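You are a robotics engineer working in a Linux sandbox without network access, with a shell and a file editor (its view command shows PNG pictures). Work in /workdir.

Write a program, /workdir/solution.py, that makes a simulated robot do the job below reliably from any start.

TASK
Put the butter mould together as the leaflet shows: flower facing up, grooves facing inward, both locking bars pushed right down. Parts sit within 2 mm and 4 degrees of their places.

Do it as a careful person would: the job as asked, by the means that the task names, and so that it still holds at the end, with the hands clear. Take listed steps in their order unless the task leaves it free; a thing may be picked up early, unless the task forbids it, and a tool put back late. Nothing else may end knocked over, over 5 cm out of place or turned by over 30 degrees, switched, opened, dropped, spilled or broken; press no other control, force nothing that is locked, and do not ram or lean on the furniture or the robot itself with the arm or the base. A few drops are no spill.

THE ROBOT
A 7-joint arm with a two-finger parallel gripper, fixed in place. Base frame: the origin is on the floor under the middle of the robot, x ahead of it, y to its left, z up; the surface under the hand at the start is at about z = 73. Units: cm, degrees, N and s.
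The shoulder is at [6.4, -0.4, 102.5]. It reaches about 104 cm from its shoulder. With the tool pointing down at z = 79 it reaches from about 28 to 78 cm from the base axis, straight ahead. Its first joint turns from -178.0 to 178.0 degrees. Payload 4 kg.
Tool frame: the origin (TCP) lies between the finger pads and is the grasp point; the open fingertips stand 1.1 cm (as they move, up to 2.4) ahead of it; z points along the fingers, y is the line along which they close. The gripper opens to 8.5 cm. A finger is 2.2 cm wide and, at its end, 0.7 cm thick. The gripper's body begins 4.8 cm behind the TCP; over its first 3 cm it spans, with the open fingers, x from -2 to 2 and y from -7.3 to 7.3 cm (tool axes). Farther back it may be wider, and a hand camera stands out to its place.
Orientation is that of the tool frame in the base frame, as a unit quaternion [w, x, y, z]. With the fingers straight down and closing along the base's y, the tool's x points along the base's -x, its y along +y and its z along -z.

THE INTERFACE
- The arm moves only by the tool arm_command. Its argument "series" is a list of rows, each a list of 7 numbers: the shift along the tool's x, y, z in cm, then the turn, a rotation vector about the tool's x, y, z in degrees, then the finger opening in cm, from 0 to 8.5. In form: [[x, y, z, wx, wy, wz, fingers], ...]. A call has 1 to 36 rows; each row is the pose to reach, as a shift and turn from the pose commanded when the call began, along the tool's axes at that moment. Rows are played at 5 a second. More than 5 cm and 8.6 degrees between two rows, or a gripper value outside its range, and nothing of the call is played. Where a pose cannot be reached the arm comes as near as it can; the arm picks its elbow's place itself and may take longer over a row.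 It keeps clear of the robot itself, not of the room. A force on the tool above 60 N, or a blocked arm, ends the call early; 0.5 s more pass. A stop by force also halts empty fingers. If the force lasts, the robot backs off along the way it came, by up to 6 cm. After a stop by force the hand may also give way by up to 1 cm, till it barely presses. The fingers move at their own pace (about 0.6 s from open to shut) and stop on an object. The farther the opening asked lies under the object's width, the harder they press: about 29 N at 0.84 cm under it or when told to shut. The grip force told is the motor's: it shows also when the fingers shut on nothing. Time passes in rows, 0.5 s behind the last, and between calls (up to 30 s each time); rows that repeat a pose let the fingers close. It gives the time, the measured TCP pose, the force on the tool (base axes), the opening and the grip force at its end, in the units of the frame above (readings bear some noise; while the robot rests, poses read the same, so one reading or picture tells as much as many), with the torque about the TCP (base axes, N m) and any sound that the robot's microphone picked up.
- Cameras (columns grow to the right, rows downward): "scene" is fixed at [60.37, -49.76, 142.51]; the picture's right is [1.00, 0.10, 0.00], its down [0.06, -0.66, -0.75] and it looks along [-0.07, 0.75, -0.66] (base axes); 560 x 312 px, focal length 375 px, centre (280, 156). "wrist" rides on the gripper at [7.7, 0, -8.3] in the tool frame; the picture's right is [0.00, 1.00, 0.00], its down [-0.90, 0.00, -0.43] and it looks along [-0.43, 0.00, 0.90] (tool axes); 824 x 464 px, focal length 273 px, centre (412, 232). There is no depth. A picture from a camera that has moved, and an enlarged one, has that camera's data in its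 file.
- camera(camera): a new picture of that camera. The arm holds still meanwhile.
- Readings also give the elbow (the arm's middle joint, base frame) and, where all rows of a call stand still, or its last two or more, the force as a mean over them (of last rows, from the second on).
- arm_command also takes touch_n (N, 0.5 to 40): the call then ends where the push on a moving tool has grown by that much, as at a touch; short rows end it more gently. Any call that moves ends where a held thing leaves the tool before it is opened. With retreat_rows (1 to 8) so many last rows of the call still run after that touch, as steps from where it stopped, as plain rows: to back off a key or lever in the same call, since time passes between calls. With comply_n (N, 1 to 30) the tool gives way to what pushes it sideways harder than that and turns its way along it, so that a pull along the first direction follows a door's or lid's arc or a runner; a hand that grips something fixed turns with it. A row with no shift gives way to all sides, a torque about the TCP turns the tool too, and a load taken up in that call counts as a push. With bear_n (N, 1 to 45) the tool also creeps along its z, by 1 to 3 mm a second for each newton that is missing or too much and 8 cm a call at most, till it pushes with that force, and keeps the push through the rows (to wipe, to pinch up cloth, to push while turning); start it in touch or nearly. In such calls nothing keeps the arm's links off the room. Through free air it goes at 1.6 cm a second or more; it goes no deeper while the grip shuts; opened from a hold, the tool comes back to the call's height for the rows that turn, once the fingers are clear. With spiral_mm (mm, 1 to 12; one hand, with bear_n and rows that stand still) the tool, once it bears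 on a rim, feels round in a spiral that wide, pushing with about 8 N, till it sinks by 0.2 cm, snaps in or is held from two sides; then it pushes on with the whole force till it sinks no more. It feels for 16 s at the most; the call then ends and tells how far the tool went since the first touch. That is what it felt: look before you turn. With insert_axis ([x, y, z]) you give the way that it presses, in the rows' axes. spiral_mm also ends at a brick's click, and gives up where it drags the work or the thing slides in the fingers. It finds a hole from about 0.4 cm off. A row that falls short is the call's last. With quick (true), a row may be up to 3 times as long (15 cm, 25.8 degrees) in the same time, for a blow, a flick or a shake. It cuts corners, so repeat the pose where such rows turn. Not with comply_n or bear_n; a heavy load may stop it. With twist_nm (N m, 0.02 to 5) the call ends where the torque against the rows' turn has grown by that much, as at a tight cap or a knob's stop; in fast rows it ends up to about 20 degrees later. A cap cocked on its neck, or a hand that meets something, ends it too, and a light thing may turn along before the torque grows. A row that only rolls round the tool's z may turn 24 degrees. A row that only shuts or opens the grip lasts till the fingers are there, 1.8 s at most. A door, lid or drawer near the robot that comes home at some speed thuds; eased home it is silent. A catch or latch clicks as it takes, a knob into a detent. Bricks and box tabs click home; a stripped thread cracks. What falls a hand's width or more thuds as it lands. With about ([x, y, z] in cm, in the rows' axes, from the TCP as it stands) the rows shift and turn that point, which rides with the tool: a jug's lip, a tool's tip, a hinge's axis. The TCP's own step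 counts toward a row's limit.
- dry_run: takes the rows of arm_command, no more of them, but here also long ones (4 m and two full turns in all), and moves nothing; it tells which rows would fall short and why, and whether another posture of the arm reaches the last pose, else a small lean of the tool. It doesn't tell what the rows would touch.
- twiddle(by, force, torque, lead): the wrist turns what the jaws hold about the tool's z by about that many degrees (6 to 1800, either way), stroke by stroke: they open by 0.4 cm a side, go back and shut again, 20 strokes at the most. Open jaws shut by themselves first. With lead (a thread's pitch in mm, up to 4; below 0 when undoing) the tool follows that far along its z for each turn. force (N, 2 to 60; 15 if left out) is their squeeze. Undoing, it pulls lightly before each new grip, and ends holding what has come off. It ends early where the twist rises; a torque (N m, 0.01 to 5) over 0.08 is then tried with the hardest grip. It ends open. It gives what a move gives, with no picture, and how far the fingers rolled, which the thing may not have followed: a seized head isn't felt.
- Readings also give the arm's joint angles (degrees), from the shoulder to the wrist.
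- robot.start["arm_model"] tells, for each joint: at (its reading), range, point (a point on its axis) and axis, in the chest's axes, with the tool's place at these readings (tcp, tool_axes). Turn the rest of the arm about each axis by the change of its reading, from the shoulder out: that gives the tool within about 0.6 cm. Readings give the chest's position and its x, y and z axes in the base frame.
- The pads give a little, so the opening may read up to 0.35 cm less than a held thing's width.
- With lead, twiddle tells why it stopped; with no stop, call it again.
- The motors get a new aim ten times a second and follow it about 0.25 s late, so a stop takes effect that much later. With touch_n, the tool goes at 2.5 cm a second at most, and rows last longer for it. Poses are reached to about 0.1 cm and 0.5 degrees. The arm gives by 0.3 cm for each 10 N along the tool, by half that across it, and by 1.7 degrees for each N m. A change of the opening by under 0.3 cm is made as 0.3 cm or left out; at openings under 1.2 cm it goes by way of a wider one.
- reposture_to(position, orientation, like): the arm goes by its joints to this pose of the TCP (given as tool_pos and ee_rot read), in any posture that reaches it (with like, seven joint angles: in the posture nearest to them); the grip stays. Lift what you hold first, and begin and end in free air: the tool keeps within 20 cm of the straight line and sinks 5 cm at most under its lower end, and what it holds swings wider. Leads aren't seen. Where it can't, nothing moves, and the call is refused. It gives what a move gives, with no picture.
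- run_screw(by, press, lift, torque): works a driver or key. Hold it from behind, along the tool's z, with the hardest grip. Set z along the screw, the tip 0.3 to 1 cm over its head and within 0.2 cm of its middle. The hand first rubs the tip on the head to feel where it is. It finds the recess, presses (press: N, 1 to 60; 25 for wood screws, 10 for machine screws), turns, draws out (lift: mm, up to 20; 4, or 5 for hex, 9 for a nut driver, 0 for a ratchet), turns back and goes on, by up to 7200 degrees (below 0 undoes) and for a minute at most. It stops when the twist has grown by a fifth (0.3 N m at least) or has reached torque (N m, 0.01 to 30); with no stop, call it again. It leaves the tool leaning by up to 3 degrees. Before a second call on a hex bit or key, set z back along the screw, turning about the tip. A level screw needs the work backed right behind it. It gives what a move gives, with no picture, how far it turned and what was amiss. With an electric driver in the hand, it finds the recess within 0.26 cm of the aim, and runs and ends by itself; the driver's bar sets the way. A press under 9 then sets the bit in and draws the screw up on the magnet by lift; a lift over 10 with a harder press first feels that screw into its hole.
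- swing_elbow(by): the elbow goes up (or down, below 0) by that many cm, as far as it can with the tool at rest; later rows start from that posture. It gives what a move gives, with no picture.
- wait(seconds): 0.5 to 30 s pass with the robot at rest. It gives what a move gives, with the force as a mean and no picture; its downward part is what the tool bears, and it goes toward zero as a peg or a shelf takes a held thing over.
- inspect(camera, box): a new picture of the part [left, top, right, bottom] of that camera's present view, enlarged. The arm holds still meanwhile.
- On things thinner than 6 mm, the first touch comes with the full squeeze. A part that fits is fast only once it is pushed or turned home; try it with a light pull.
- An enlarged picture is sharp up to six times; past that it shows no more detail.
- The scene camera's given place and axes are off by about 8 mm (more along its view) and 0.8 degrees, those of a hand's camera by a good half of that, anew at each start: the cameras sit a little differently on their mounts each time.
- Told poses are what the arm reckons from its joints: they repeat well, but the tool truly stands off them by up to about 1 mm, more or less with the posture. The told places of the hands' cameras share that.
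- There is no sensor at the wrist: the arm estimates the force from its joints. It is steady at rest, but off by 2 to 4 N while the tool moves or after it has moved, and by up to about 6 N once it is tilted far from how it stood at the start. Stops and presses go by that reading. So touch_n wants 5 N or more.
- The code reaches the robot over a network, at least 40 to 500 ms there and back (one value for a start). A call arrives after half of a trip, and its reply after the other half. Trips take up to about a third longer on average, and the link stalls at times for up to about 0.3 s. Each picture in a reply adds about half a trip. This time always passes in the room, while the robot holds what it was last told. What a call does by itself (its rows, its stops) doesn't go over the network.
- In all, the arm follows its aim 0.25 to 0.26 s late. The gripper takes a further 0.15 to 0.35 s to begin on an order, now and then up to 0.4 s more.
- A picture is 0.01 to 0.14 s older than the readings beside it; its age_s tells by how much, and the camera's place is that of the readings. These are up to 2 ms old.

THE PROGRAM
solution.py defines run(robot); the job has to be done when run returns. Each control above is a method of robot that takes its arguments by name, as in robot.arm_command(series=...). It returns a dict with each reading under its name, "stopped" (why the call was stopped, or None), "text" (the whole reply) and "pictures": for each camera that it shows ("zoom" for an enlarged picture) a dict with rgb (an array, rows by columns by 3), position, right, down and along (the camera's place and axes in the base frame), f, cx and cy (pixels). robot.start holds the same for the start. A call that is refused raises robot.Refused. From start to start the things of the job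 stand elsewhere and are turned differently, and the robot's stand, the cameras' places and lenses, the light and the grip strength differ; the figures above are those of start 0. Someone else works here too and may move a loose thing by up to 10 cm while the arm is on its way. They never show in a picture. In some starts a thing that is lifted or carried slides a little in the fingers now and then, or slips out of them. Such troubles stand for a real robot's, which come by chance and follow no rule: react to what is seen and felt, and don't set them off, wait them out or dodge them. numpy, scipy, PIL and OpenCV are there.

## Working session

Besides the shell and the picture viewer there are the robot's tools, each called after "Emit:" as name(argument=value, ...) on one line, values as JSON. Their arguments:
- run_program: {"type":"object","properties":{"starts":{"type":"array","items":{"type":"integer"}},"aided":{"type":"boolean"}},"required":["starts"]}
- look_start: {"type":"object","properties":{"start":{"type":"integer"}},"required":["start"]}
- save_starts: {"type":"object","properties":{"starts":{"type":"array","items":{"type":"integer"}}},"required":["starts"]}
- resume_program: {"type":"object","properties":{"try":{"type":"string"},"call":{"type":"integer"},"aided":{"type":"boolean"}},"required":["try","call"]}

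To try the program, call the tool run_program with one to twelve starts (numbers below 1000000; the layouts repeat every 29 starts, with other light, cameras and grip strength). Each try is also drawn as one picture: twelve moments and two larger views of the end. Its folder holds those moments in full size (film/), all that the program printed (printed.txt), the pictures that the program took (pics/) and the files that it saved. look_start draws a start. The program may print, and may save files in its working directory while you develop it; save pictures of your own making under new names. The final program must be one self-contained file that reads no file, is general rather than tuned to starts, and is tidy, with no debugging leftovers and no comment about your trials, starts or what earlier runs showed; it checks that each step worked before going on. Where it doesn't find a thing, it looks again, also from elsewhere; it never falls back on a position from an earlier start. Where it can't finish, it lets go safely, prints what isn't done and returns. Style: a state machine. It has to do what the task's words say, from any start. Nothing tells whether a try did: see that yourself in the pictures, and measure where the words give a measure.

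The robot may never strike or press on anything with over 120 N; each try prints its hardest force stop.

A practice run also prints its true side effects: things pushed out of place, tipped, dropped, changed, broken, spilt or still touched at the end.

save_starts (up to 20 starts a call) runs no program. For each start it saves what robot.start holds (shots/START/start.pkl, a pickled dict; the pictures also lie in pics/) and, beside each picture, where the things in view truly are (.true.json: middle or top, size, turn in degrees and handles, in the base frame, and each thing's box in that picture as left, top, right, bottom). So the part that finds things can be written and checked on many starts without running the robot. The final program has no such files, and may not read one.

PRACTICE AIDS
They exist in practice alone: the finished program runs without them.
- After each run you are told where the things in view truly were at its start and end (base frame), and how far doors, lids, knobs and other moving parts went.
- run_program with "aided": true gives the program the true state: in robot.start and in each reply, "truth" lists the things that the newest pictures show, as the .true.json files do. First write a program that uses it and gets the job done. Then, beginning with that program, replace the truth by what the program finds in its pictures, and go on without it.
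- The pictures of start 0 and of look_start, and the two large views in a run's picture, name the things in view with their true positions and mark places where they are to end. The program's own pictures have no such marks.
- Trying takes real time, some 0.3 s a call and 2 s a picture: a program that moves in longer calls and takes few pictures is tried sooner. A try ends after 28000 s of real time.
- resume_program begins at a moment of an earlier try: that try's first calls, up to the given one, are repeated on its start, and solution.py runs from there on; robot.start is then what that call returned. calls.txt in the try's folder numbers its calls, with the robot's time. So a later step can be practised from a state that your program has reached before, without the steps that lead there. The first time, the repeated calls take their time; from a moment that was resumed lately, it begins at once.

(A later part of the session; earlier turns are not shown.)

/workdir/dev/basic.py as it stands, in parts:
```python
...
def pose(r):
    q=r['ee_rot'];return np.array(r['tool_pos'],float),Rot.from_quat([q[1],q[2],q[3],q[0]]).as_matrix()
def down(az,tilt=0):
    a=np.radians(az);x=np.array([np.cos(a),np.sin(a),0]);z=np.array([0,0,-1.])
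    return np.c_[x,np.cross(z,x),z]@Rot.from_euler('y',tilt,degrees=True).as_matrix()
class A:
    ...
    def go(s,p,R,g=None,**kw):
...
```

Emit:
run_program(starts=[0])

```text
start 0: the program ran to its end; ended at 65 s after 57 calls; force stops 0; side effects: none; picture: runs/006_start0/film.png
truly, at the start (base frame, cm): carved flower block middle [73.1, -3.3, 74.1], turned 144.0 degrees; long grooved board middle [36.3, 40.6, 77.4], turned -129.0 degrees; short end board middle [72.1, 11.8, 76.9], turned -17.0 degrees; dark locking bar middle [41.7, 24.1, 74.5], turned 92.0 degrees; long grooved board middle [40.9, 36.8, 77.4], turned 51.0 degrees; short end board middle [77.9, 10.1, 76.9], turned -17.0 degrees; dark locking bar middle [54.2, 13.3, 74.5], turned 72.0 degrees; slotted side rest middle [38.6, 38.7, 74.2], turned -39.0 degrees
truly, at the end (base frame, cm): carved flower block middle [73.1, -3.3, 74.1], turned 144.0 degrees; long grooved board middle [36.3, 40.6, 77.4], turned -129.0 degrees; short end board middle [72.1, 11.8, 76.9], turned -17.0 degrees; dark locking bar middle [41.7, 24.1, 74.5], turned 92.0 degrees; long grooved board middle [40.9, 36.8, 77.4], turned 51.0 degrees; short end board middle [77.9, 10.1, 76.9], turned -17.0 degrees; dark locking bar middle [54.2, 13.3, 74.5], turned 72.0 degrees; slotted side rest middle [38.6, 38.7, 74.2], turned -39.0 degrees; slotted end rest middle [75.0, 11.0, 74.2], turned -17.0 degrees; leaflet middle [77.6, 34.1, 86.3], turned -40.0 degrees
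go [ 50  20 100] err [ 0.06 -0.08 -0.05] [-0.17  0.19 -0.28] None [32.8, 26.0, 13.3, 81.8, -6.0, 73.0, 115.7] [2.9, -1.0, -2.2] 8.51 0.2
go [50 20 92] err [-0.05  0.03  0.01] [-0.   -0.16  0.32] None [39.4, 31.0, 23.2, 91.0, -13.3, 60.6, 77.7] [2.3, -0.8, -1.0] 8.51 0.0
```

```bash
cd /workdir; cat runs/006*/o.txt | cut -c1-700; python3 - <<'E'
import pickle,numpy as np
from scipy.spatial.transform import Rotation as Rot
L=[l for l in pickle.load(open('runs/005_start0/log.pkl','rb')) if l['cam']=='wrist']
M=[]
for l in L:
    r=l['r'];q=r['ee_rot'];R=Rot.from_quat([q[1],q[2],q[3],q[0]]).as_matrix();c=l['pic']
    M.append(np.r_[R.T@(c['position']-r['tool_pos']),Rot.from_matrix(R.T@np.c_[c['right'],c['down'],c['along']]).as_rotvec(degrees=True)])
print(np.mean(M,0),np.std(M,0))
E
```

```text
zero [0. 0. 0. 0. 0. 0.] err [-0.    0.02 -0.04] [ 0.    0.   -0.08] [2.3, -0.8, -0.9] None 5.8
zero [0. 0. 0. 0. 0. 0.] err [-0.    0.01 -0.03] [ 0.    0.   -0.08] [2.3, -0.9, -1.0] None 6.8
zero [0. 0. 0. 0. 0. 0.] err [-0.    0.01 -0.03] [ 0.    0.   -0.08] [2.3, -0.7, -1.0] None 7.8
zero8 [0. 0. 0. 0. 0. 0.] err [-0.    0.01 -0.03] [ 0.    0.   -0.08] [2.3, -0.9, -0.8] None 10.2
x [0.03 0.   0.   0.   0.   0.  ] err [ 0.09 -0.01 -0.03] [ 0.    0.   -0.08] [2.0, -0.9, -1.1] None 11.3
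x [0.03 0.   0.   0.   0.   0.  ] err [ 0.04 -0.01 -0.02] [ 0.    0.   -0.08] [2.0, -0.7, -1.1] None 12.3
x [0.03 0.   0.   0.   0.   0.  ] err [ 0.01 -0.01 -0.03] [ 0.    0.   -0.08] [2.1, -1.0, -1.2] None 13.3
x [0.03 0.   0.   0.   0.   0.  ] err [ 0.11  0.01 -0.05] [ 0.    0.   -0.08] [1.6, -1.5, -1.4] None 14.3
x [0.03 0.   0.   0.   0.   0.  ] err [ 0.07  0.01 -0.03] [ 0.    0.   -0.08] [1.6, -1.4, -1.4] None 15.3
x [-0.03  0.    0.    0.    0.    0.  ] err [ 0.1   0.01 -0.04] [ 0.    0.   -0.08] [1.6, -1.4, -1.3] None 16.2
x [-0.03  0.    0.    0.    0.    0.  ] err [ 0.   -0.02 -0.01] [ 0.    0.   -0.08] [2.1, -2.3, -1.1] None 17.2
x [-0.03  0.    0.    0.    0.    0.  ] err [ 0.05 -0.01 -0.03] [ 0.    0.   -0.08] [2.0, -2.1, -1.2] None 18.2
x [-0.03  0.    0.    0.    0.    0.  ] err [ 0.07 -0.02 -0.02] [ 0.    0.   -0.08] [1.9, -1.9, -1.2] None 19.2
x [-0.03  0.    0.    0.    0.    0.  ] err [ 0.1  -0.01 -0.02] [ 0.    0.   -0.08] [2.0, -2.2, -0.8] None 20.2
y [0.   0.03 0.   0.   0.   0.  ] err [ 0.1  -0.05 -0.02] [ 0.    0.   -0.08] [2.0, -2.1, -1.2] None 21.2
y [0.   0.03 0.   0.   0.   0.  ] err [ 0.04  0.03 -0.04] [0. 0. 0.] [1.5, -1.8, -0.9] None 22.2
y [0.   0.03 0.   0.   0.   0.  ] err [ 0.07 -0.03 -0.06] [ 0.    0.   -0.08] [1.8, -2.0, -0.8] None 23.2
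y [0.   0.03 0.   0.   0.   0.  ] err [ 0.07  0.04 -0.05] [ 0.    0.   -0.08] [1.8, -2.3, -0.4] None 24.2
rz [0.   0.   0.   0.   0.   0.15] err [ 0.07  0.03 -0.04] [ 0.    0.   -0.23] [1.9, -2.1, -0.4] None 25.2
rz [0.   0.   0.   0.   0.   0.15] err [ 0.08  0.03 -0.05] [ 0.   -0.    0.11] [1.4, -2.1, -0.7] None 26.2
rz [0.   0.   0.   0.   0.   0.15] err [ 0.07  0.03 -0.05] [ 0.   -0.   -0.04] [1.4, -2.1, -0.8] None 27.2
rz [0.   0.   0.   0.   0.   0.15] err [ 0.07  0.03 -0.05] [ 0.   -0.   -0.19] [1.3, -2.0, -0.9] None 28.1
rz [ 0.    0.    0.    0.    0.   -0.15] err [ 0.07  0.03 -0.05] [ 0.   -0.   -0.04] [1.4, -2.3, -0.7] None 29.2
rz [ 0.    0.    0.    0.    0.   -0.15] err [ 0.07  0.03 -0.05] [ 0.   -0.    0.11] [1.4, -2.1, -0.6] None 30.2
rz [ 0.    0.    0.    0.    0.   -0.15] err [ 0.07  0.03 -0.05] [ 0.   -0.    0.26] [1.5, -2.0, -0.6] None 31.1
rz [ 0.    0.    0.    0.    0.   -0.15] err [ 0.06  0.04 -0.05] [-0.  0. -0.] [1.5, -2.1, -0.6] None 32.1
rx [0.   0.   0.   0.15 0.   0.  ] err [ 0.07  0.04 -0.05] [-0.15 -0.   -0.  ] [1.6, -2.0, -0.7] None 33.1
rx [0.   0.   0.   0.15 0.   0.  ] err [ 0.07  0.03 -0.05] [-0.3 -0.  -0. ] [1.6, -2.0, -0.6] None 34.1
rx [0.   0.   0.   0.15 0.   0.  ] err [ 0.06  0.04 -0.06] [ 0.04  0.   -0.08] [1.5, -2.4, -0.9] None 35.1
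rx [0.   0.   0.   0.15 0.   0.  ] err [ 0.07  0.04 -0.05] [-0.11  0.   -0.08] [1.3, -2.1, -0.9] None 36.1
rx [ 0.    0.    0.   -0.15  0.    0.  ] err [ 0.07  0.05 -0.05] [ 0.04  0.   -0.08] [1.4, -2.2, -0.9] None 37.1
rx [ 0.    0.    0.   -0.15  0.    0.  ] err [ 0.07  0.04 -0.05] [ 0.19  0.   -0.08] [1.3, -2.2, -0.9] None 38.0
rx [ 0.    0.    0.   -0.15  0.    0.  ] err [ 0.07  0.04 -0.04] [-0.15  0.   -0.08] [0.7, -2.5, -1.1] None 39.0
rx [ 0.    0.    0.   -0.15  0.    0.  ] err [ 0.07  0.04 -0.06] [ 0.    0.   -0.08] [0.9, -2.5, -1.0] None 40.0
z [0.  0.  0.3 0.  0.  0. ] err [ 0.04  0.03 -0.04] [ 0.    0.   -0.08] [2.1, -2.0, -1.3] None 41.0
z [0.  0.  0.3 0.  0.  0. ] err [0.05 0.02 0.01] [ 0.    0.   -0.08] [2.2, -2.0, 0.0] None 42.0
z [0.  0.  0.3 0.  0.  0. ] err [ 0.04  0.06 -0.06] [ 0.    0.   -0.08] [2.0, -2.0, -0.2] None 43.0
z [0.  0.  0.3 0.  0.  0. ] err [ 0.04  0.06 -0.01] [ 0.    0.   -0.08] [1.9, -2.0, -0.7] None 44.0
ztouch [0. 0. 1. 0. 0. 0.] err [ 0.04 -0.03  0.01] [ 0.    0.   -0.08] [2.3, -0.9, -1.2] None 45.3
ztouch [0. 0. 1. 0. 0. 0.] err [ 0.08 -0.01 -0.04] [ 0.    0.   -0.08] [1.3, -0.6, -1.6] None 46.5
ztouch [0. 0. 1. 0. 0. 0.] err [ 0.06 -0.   -0.01] [ 0.    0.   -0.08] [0.8, -0.9, -0.1] None 47.7
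z [ 0.  0. -2.  0.  0.  0.] err [ 0.05 -0.01 -0.08] [-0.16 -0.   -0.08] [1.8, 0.3, -0.6] None 48.7
z [ 0.  0. -2.  0.  0.  0.] err [ 0.1   0.01 -0.07] [-0.08  0.08 -0.08] [2.5, 0.2, -1.1] None 49.6
z [ 0.  0. -2.  0.  0.  0.] err [ 0.05  0.06 -0.1 ] [-0.16 -0.   -0.08] [1.2, -0.6, -0.4] None 50.6
z [0. 0. 2. 0. 0. 0.] err [-0.    0.01 -0.01] [ 0.    0.   -0.08] [1.2, -1.2, 0.5] None 53.4
z [0. 0. 2. 0. 0. 0.] err [ 0.05  0.03 -0.04] [ 0.    0.   -0.08] [0.8, -0.3, 1.5] None 56.2
z [0. 0. 2. 0. 0. 0.] err [0.07 0.01 0.04] [ 0.    0.   -0.08] [1.2, -1.9, 0.7] None 59.0
xr [2. 0. 0. 0. 0. 5.] err [ 0.09  0.02 -0.05] [-0.16 -0.    0.27] [0.5, 0.1, -0.3] None 60.0
xr [2. 0. 0. 0. 0. 5.] err [ 0.04  0.04 -0.08] [-0.16 -0.    0.3 ] [0.2, -0.9, -0.2] None 61.0
xr [-2.  0.  0.  0.  0. -5.] err [ 0.09 -0.02 -0.09] [-0.08  0.08  0.11] [2.6, -1.9, -0.5] None 62.0
xr [-2.  0.  0.  0.  0. -5.] err [ 0.05  0.01 -0.03] [-0.  0. -0.] [2.3, -0.4, -1.6] None 63.0
clock: 63.0
tool_pos: [49.74, 20.11, 87.84]
ee_rot: [0.001, 0.705, 0.709, 0.001]
contact_force: [2.3, -0.4, -1.6]
wrist_torque: [0.21, 0.31, 0.11]
finger_gap: 8.51
grasp_force: 0.0
joint angles: [38.5, 33.9, 21.4, 94.6, -14.5, 54.0, 78.4]
elbow: [24.91, 14.3, 137.3]
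joints allow a turn about the tool's z of: [300.0, -160.0]
chest position: [-0.01, 0.0, 102.49]
chest axes: [[1.0, 0.0, 0.0], [0.0, 1.0, 0.0], [0.0, 0.0, 1.0]]
{'stopped': None, 'text': 'would fall short: row 1 (row 1: joint 4 at its end (1 is at the shoulder); short by 9.9 cm and 0.0 degrees; no clear posture reaches the last pose from here; it does with the tool turned by [0.0, -30.0, 0.0] degrees about the base axes)', 'would fall short': 'row 1 (row 1: joint 4 at its end (1 is at the shoulder); short by 9.9 cm and 0.0 degrees; no clear posture reaches the last pose from here; it does with the tool turned by [0.0, -30.0, 0.0] degrees about the base axes)', 'pictures': {}}
{'stopped': None, 'text': 'every row is in reach', 'every row is in reach': '', 'pictures': {}}
{'stopped': None, 'text': 'every row is in reach', 'every row is in reach': '', 'pictures': {}}
clock: 65.0
tool_pos: [49.75, 20.12, 87.87]
ee_rot: [0.002, 0.706, 0.708, 0.001]
contact_force: [2.1, 0.3, -1.9]
wrist_torque: [0.13, 0.33, 0.12]
finger_gap: 8.51
grasp_force: 0.0
joint angles: [38.6, 33.9, 21.5, 94.6, -14.4, 54.1, 78.3]
elbow: [24.91, 14.3, 137.3]
out of reach, approached as far as the arm can: row 1
chest position: [-0.01, 0.0, 102.49]
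chest axes: [[1.0, 0.0, 0.0], [0.0, 1.0, 0.0], [0.0, 0.0, 1.0]]Traceback (most recent call last):
  File "<stdin>", line 6, in <module>
KeyError: 'ee_rot'
```

```bash
cd /workdir; cat dev/basic.py > solution.py; cat >> solution.py <<'E'
def run(robot):
    np.set_printoptions(suppress=True,linewidth=200,precision=2)
    a=A(robot)
    a.go([50,20,100],down(135));a.go([50,20,92],down(90))
    out=open('o.txt','w');rng=np.random.default_rng(0)
    def meas():
        c=robot.camera(camera='wrist')['pictures']['wrist']
        return np.array(c['position']),Rot.from_matrix(np.c_[c['right'],c['down'],c['along']]).as_matrix()
    p,R=pose(a.r);c0,C0=meas();M=C0.T@R;m=C0.T@(p-c0)
    def rel(rows,tag,**kw):
        nonlocal p,R
        r=robot.arm_command(series=[[float(x) for x in q]+[8.5] for q in rows],**kw)
        q=np.array(rows[-1],float);p=p+R@q[:3];R=R@Rot.from_rotvec(q[3:],degrees=True).as_matrix()
        if tag:
            c,C=meas();p1=c+C@m;R1=C@M
            print(tag,q,'err',R.T@(p1-p),Rot.from_matrix(R.T@R1).as_rotvec(degrees=True),file=out)
    def rv(a,b):
        v=rng.normal(size=6);v[:3]*=a/np.linalg.norm(v[:3]);v[3:]*=b/np.linalg.norm(v[3:]);return v
    for s in ((.15,.7),(.3,1.3),(.6,2.5),(1.5,6)):
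        for i in range(6): rel([rv(*s)],str(s))
    for i in range(6): rel([rv(.4,2),rv(.05,.2)],'kick')
    for i in range(6): rel([rv(.4,2)],'quick',quick=True)
    for i in range(6): rel([rv(.4,2)],'touch',touch_n=10)
    for i in range(6): rel([np.array([.13,0,0,0,0,.6])*(1+.17*i)*(-1)**i],'axis')
E
```

```text
(no output)
```

Emit:
run_program(starts=[0])

```text
start 0: the program ran to its end; ended at 76 s after 99 calls; force stops 0; side effects: none; picture: runs/007_start0/film.png
truly, at the start (base frame, cm): carved flower block middle [73.1, -3.3, 74.1], turned 144.0 degrees; long grooved board middle [36.3, 40.6, 77.4], turned -129.0 degrees; short end board middle [72.1, 11.8, 76.9], turned -17.0 degrees; dark locking bar middle [41.7, 24.1, 74.5], turned 92.0 degrees; long grooved board middle [40.9, 36.8, 77.4], turned 51.0 degrees; short end board middle [77.9, 10.1, 76.9], turned -17.0 degrees; dark locking bar middle [54.2, 13.3, 74.5], turned 72.0 degrees; slotted side rest middle [38.6, 38.7, 74.2], turned -39.0 degrees
truly, at the end (base frame, cm): carved flower block middle [73.1, -3.3, 74.1], turned 144.0 degrees; long grooved board middle [36.3, 40.6, 77.4], turned -129.0 degrees; short end board middle [72.1, 11.8, 76.9], turned -17.0 degrees; dark locking bar middle [41.7, 24.1, 74.5], turned 92.0 degrees; long grooved board middle [40.9, 36.8, 77.4], turned 51.0 degrees; short end board middle [77.9, 10.1, 76.9], turned -17.0 degrees; dark locking bar middle [54.2, 13.3, 74.5], turned 72.0 degrees; slotted end rest middle [75.0, 11.0, 74.2], turned -17.0 degrees; leaflet middle [77.6, 34.1, 86.3], turned -40.0 degrees; slotted side rest middle [38.6, 38.7, 74.2], turned -39.0 degrees; gold cone disc middle [80.5, -12.6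, 76.0], turned -45.0 degrees; silver cone disc middle [86.6, -6.4, 76.0], turned -45.0 degrees
go [ 50  20 100] err [ 0.06 -0.08 -0.05] [-0.17  0.19 -0.28] None [32.8, 26.0, 13.3, 81.8, -6.0, 73.0, 115.7] [2.9, -1.0, -2.2] 8.51 0.2
go [50 20 92] err [-0.05  0.03  0.01] [-0.   -0.16  0.32] None [39.4, 31.0, 23.2, 91.0, -13.3, 60.6, 77.7] [2.3, -0.8, -1.0] 8.51 0.0
```

```bash
cd /workdir; cat runs/007*/o.txt | cut -c1-700
```

```text
(0.15, 0.7) [ 0.03 -0.03  0.14  0.11 -0.57  0.39] err [ 0.11  0.04 -0.04] [-0.18  0.08  0.11]
(0.15, 0.7) [ 0.11  0.08 -0.06 -0.63 -0.31  0.02] err [ 0.1   0.01 -0.01] [-0.09 -0.06  0.08]
(0.15, 0.7) [-0.13 -0.01 -0.07 -0.53 -0.39 -0.23] err [ 0.12  0.05 -0.05] [-0.06  0.39  0.27]
(0.15, 0.7) [ 0.05  0.14 -0.02  0.61 -0.3   0.16] err [ 0.06 -0.   -0.02] [-0.24  0.13  0.12]
(0.15, 0.7) [ 0.12  0.01 -0.1  -0.61 -0.3   0.15] err [ 0.06 -0.   -0.09] [0.04 0.12 0.04]
(0.15, 0.7) [-0.15 -0.03 -0.02  0.56  0.22  0.36] err [ 0.1   0.06 -0.06] [ 0.02 -0.17  0.15]
(0.3, 1.3) [-0.19 -0.04  0.23  0.79 -0.66  0.8 ] err [0.07 0.   0.01] [-0.01  0.06  0.1 ]
(0.3, 1.3) [ 0.26  0.15  0.05 -0.17  0.77  1.03] err [ 0.03  0.02 -0.08] [ 0.24 -0.18  0.07]
(0.3, 1.3) [ 0.24  0.17  0.05 -1.14 -0.    0.62] err [ 0.03  0.   -0.07] [0.06 0.01 0.03]
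(0.3, 1.3) [-0.27  0.08  0.09  0.59 -1.01 -0.56] err [0.08 0.05 0.01] [0.13 0.09 0.01]
(0.3, 1.3) [-0.06 -0.16  0.24 -0.99  0.66 -0.52] err [-0.01 -0.01 -0.07] [0.14 0.09 0.09]
(0.3, 1.3) [ 0.22  0.18  0.09 -1.24  0.03  0.39] err [ 0.04  0.02 -0.03] [0.07 0.19 0.3 ]
(0.6, 2.5) [ 0.28 -0.17  0.5  -1.89 -0.95  1.34] err [ 0.07  0.01 -0.08] [0.04 0.01 0.03]
(0.6, 2.5) [ 0.01  0.6   0.06 -1.2  -0.72 -2.07] err [ 0.13  0.01 -0.01] [ 0.14  0.24 -0.08]
(0.6, 2.5) [-0.5   0.25  0.23  1.43 -0.84  1.87] err [ 0.04  0.02 -0.03] [-0.25  0.23  0.22]
(0.6, 2.5) [-0.1   0.57 -0.16 -1.42  0.48  2.  ] err [ 0.06  0.03 -0.08] [0.03 0.11 0.18]
(0.6, 2.5) [ 0.07 -0.24 -0.55 -1.96  0.7   1.38] err [ 0.03 -0.02 -0.07] [ 0.2   0.15 -0.04]
(0.6, 2.5) [-0.07 -0.46  0.38 -2.01 -1.12  0.98] err [ 0.09  0.04 -0.06] [-0.12  0.27 -0.17]
(1.5, 6) [-1.43  0.25 -0.37  2.71 -1.88  5.01] err [ 0.04  0.03 -0.02] [0.11 0.12 0.27]
(1.5, 6) [ 0.59 -0.65  1.22  2.7   3.14  4.34] err [ 0.09  0.05 -0.05] [-0.03  0.16  0.17]
(1.5, 6) [ 1.02  1.09  0.1  -5.26 -0.5  -2.84] err [ 0.04  0.03 -0.06] [-0.01 -0.02 -0.07]
(1.5, 6) [-1.37  0.25 -0.55 -4.15 -4.2   1.08] err [ 0.05 -0.04 -0.08] [0.02 0.25 0.17]
(1.5, 6) [ 0.39  1.45 -0.02  2.99  4.02  3.3 ] err [ 0.04  0.07 -0.03] [0.16 0.   0.11]
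(1.5, 6) [-1.32  0.69  0.19  3.73  3.27  3.37] err [ 0.04 -0.01 -0.12] [0.19 0.14 0.07]
kick [-0.02  0.   -0.05 -0.07 -0.   -0.19] err [ 0.04  0.01 -0.08] [ 0.13 -0.04  0.33]
kick [-0.01 -0.01  0.05 -0.01  0.01 -0.2 ] err [ 0.08 -0.07 -0.06] [0.1  0.12 0.02]
kick [ 0.02 -0.   -0.05  0.09 -0.18 -0.02] err [ 0.06  0.05 -0.05] [-0.01  0.28  0.12]
kick [-0.02  0.05  0.01 -0.04 -0.16 -0.11] err [ 0.03 -0.04 -0.11] [-0.1   0.02  0.22]
kick [-0.02  0.03 -0.03 -0.07 -0.17  0.08] err [ 0.06 -0.08 -0.03] [-0.03  0.1   0.25]
kick [ 0.    0.05 -0.02  0.14 -0.05  0.14] err [ 0.07  0.01 -0.11] [-0.07  0.12  0.21]
quick [-0.   -0.22 -0.34  1.67 -0.04 -1.1 ] err [ 0.03 -0.04 -0.03] [-0.13  0.06  0.34]
quick [-0.24  0.26 -0.19  1.6   1.18 -0.18] err [ 0.05  0.04 -0.09] [-0.16 -0.16  0.2 ]
quick [-0.14 -0.31 -0.21 -1.19  0.97  1.28] err [ 0.05 -0.   -0.04] [ 0.01  0.16 -0.05]
quick [-0.2  -0.19 -0.29 -0.56 -1.8  -0.66] err [ 0.06 -0.   -0.05] [ 0.14 -0.04  0.34]
quick [ 0.33 -0.09  0.21 -0.53  1.92  0.22] err [-0.02  0.03 -0.09] [ 0.02 -0.16  0.31]
quick [-0.06  0.39 -0.05 -1.97  0.33 -0.06] err [ 0.08 -0.04 -0.07] [ 0.18 -0.18  0.27]
touch [ 0.26 -0.23  0.2   1.56 -1.22  0.3 ] err [ 0.05  0.01 -0.09] [-0.07  0.39 -0.02]
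touch [-0.13  0.36 -0.11 -0.75 -1.76 -0.57] err [ 0.06  0.01 -0.01] [-0.11 -0.01  0.21]
touch [-0.    0.31 -0.25 -0.23 -1.72 -1.  ] err [ 0.04 -0.02 -0.09] [0.08 0.05 0.16]
touch [ 0.36  0.14 -0.1  -1.62 -1.18 -0.03] err [ 0.12  0.01 -0.07] [0.1  0.34 0.05]
touch [ 0.01 -0.2  -0.35  1.85  0.59 -0.49] err [ 0.08  0.01 -0.07] [0.03 0.1  0.04]
touch [-0.03 -0.07 -0.39  0.16 -1.46 -1.36] err [ 0.02  0.01 -0.08] [0.02 0.18 0.38]
axis [0.13 0.   0.   0.   0.   0.6 ] err [-0.   -0.02 -0.09] [0.05 0.08 0.3 ]
axis [-0.15 -0.   -0.   -0.   -0.   -0.7 ] err [ 0.05 -0.01 -0.06] [0.03 0.23 0.09]
axis [0.17 0.   0.   0.   0.   0.8 ] err [ 0.02  0.02 -0.1 ] [0.06 0.09 0.18]
axis [-0.2  -0.   -0.   -0.   -0.   -0.91] err [ 0.    0.02 -0.08] [0.03 0.25 0.07]
axis [0.22 0.   0.   0.   0.   1.01] err [ 0.06  0.   -0.02] [0.07 0.11 0.08]
axis [-0.24 -0.   -0.   -0.   -0.   -1.11] err [ 0.07 -0.02 -0.01] [0.02 0.26 0.18]
```

```bash
cd /workdir; python3 - <<'E'
import pickle,numpy as np,json,collections
np.set_printoptions(suppress=True,precision=2,linewidth=200)
S=collections.defaultdict(list);tl=set()
for s in range(32):
    d=pickle.load(open(f'shots/{s}/start.pkl','rb'));c=d['pictures']['wrist'];im=c['rgb'].astype(float)
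    for t in json.load(open(f'shots/{s}/pics/000_wrist.true.json'))['things']:
        tl.add(t['tilt'])
        l,tp,r,b=t['box']
        if b>290 or r>820 or l<3 or 'cone' in t['name']: continue
        px=np.log(im[tp:b,l:r].reshape(-1,3)+8);w=px[:,0]-px[:,2]
        wood=px[w>.3];tab=px[w<.12]
        if len(wood)<30 or len(tab)<30: continue
        f=lambda p:np.array([np.median(p[:,0]-p[:,1]),np.median(p[:,1]-p[:,2]),np.percentile(p[:,1],70)])
        S[t['name']].append(np.r_[f(wood),f(wood)-f(tab)]);S['table'].append(np.r_[f(tab),0,0,0])
for k,v in S.items(): print(k,len(v),'\n  ',np.min(v,0),np.median(v,0),np.max(v,0))
print(tl)
L=pickle.load(open('runs/005_start0/log.pkl','rb'))
import cv2
cv2.imwrite('dev/a.png',np.hstack([L[0]['pic']['rgb'],L[8]['pic']['rgb']])[...,::-1])
c=json.load(open('runs/004_start0/pics/001_zoom.json'))
def un(u,v,z):
    u*=560/900;v*=312/506
    d=np.array(c['along'])+np.array(c['right'])*(u-c['cx'])/c['f']+np.array(c['down'])*(v-c['cy'])/c['f']
    p=np.array(c['position']);return p+d*(z-p[2])/d[2]
R=np.array([[np.cos(.698),-np.sin(.698)],[np.sin(.698),np.cos(.698)]])
for q in [(296,22,99.5),(712,178,99.5),(187,295,73),(533,502,73),(634,398,73)]: print(R@(un(*q)[:2]-[77.6,34.1]))
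E
```

```text
Traceback (most recent call last):
  File "<stdin>", line 8, in <module>
KeyError: 'box'
```

View /workdir/dev/a.png

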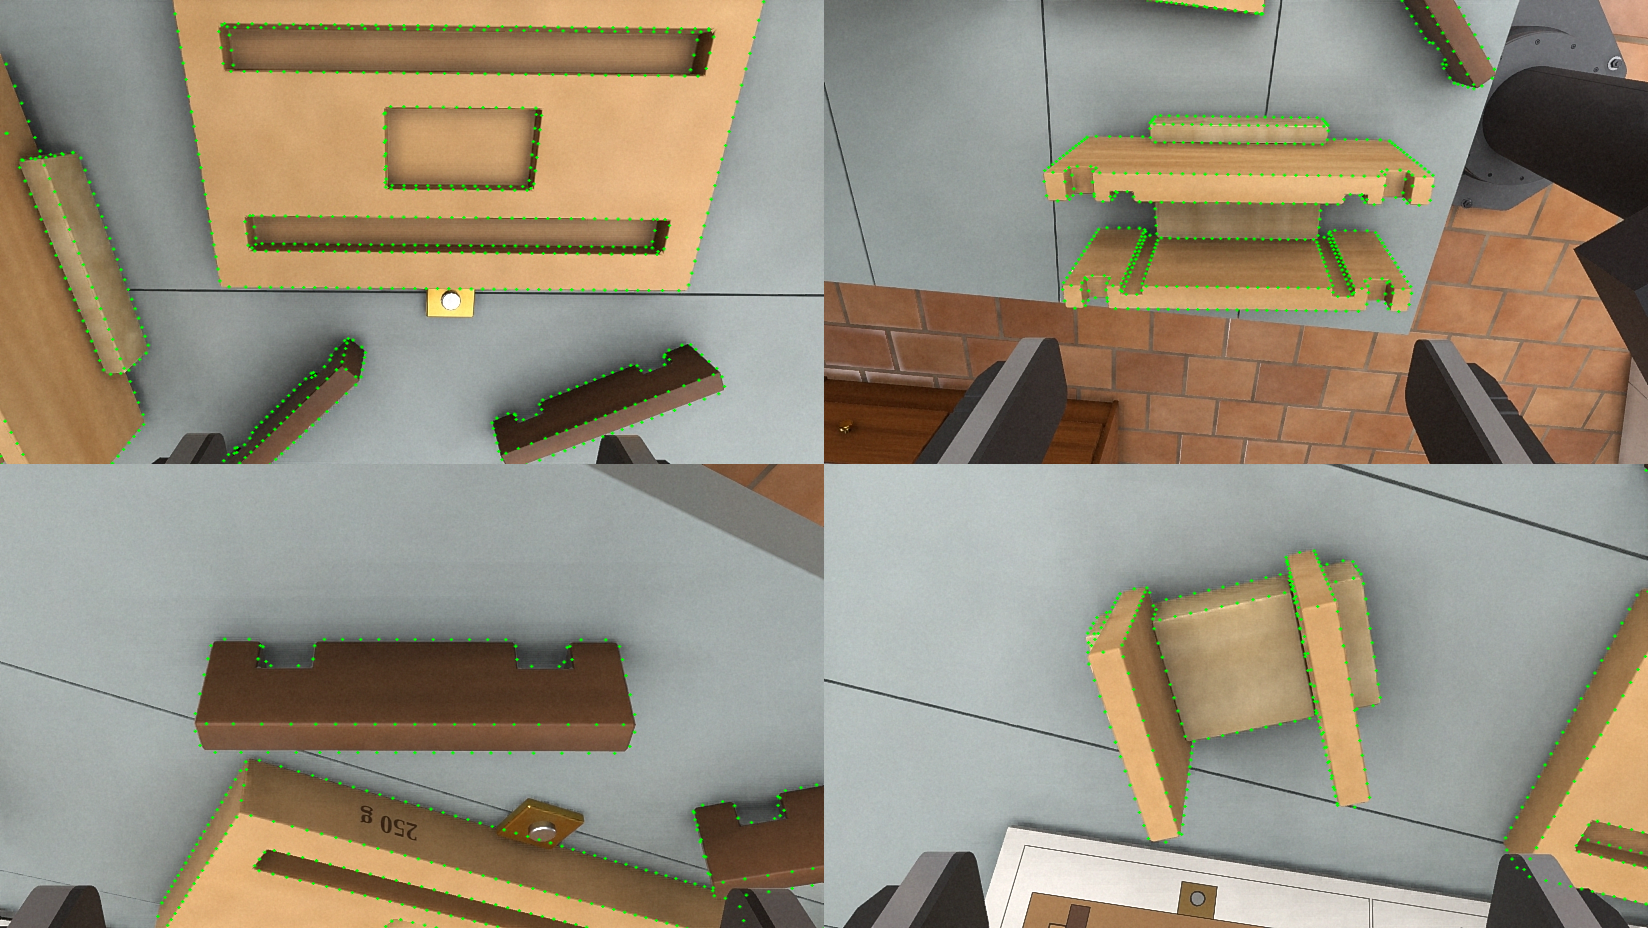

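```bash
cd /workdir; python3 - <<'E'
import pickle,numpy as np,json,collections
np.set_printoptions(suppress=True,precision=2,linewidth=200)
S=collections.defaultdict(list);tl=set()
for s in range(32):
    d=pickle.load(open(f'shots/{s}/start.pkl','rb'));c=d['pictures']['wrist'];im=c['rgb'].astype(float)
    for t in json.load(open(f'shots/{s}/pics/000_wrist.true.json'))['things']:
        tl.add(t['tilt'])
        if 'box' not in t: continue
        l,tp,r,b=t['box']
        if b>290 or r>820 or l<3 or 'cone' in t['name']: continue
        px=np.log(im[tp:b,l:r].reshape(-1,3)+8);w=px[:,0]-px[:,2]
        wood=px[w>.3];tab=px[w<.12]
        if len(wood)<30 or len(tab)<30: continue
        f=lambda p:np.array([np.median(p[:,0]-p[:,1]),np.median(p[:,1]-p[:,2]),np.percentile(p[:,1],70)])
        S[t['name']].append(np.r_[f(wood),f(wood)-f(tab)]);S['table'].append(np.r_[f(tab),0,0,0])
for k,v in S.items(): print(k,len(v),'\n  ',np.min(v,0),np.median(v,0),np.max(v,0))
print(tl)
c=json.load(open('runs/004_start0/pics/001_zoom.json'))
def un(u,v,z):
    u*=560/900;v*=312/506
    d=np.array(c['along'])+np.array(c['right'])*(u-c['cx'])/c['f']+np.array(c['down'])*(v-c['cy'])/c['f']
    p=np.array(c['position']);return p+d*(z-p[2])/d[2]
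R=np.array([[np.cos(.698),-np.sin(.698)],[np.sin(.698),np.cos(.698)]])
for q in [(296,22,99.5),(712,178,99.5),(187,295,73),(533,502,73),(634,398,73)]: print(R@(un(*q)[:2]-[77.6,34.1]))
E
```

```text
long grooved board 19 
   [ 0.12  0.22  4.64  0.23  0.29 -0.28] [0.18 0.32 4.93 0.28 0.33 0.04] [0.23 0.39 5.19 0.32 0.38 0.22]
table 80 
   [-0.18 -0.09  4.51  0.    0.    0.  ] [-0.09 -0.01  4.94  0.    0.    0.  ] [0.01 0.06 5.24 0.   0.   0.  ]
dark locking bar 40 
   [ 0.13  0.15  3.89  0.25  0.17 -1.35] [ 0.24  0.25  4.48  0.33  0.26 -0.47] [0.29 0.35 5.25 0.38 0.34 0.39]
slotted side rest 8 
   [ 0.12  0.23  4.61  0.24  0.29 -0.19] [0.17 0.3  4.96 0.26 0.31 0.08] [0.2  0.34 5.17 0.27 0.34 0.48]
carved flower block 6 
   [ 0.23  0.26  4.44  0.31  0.23 -0.55] [ 0.28  0.29  4.52  0.35  0.28 -0.41] [ 0.31  0.31  4.62  0.37  0.31 -0.32]
short end board 5 
   [ 0.18  0.3   4.79  0.26  0.31 -0.19] [ 0.2   0.34  4.84  0.28  0.35 -0.02] [0.22 0.38 4.95 0.29 0.37 0.21]
slotted end rest 2 
   [ 0.12  0.29  4.78  0.22  0.3  -0.1 ] [ 0.15  0.29  4.81  0.24  0.31 -0.07] [ 0.17  0.29  4.84  0.27  0.32 -0.05]
{0}
[-25.08   9.71]
[19.73  9.41]
[-24.18  -7.1 ]
[19.96 -7.01]
[19.85 12.91]
```

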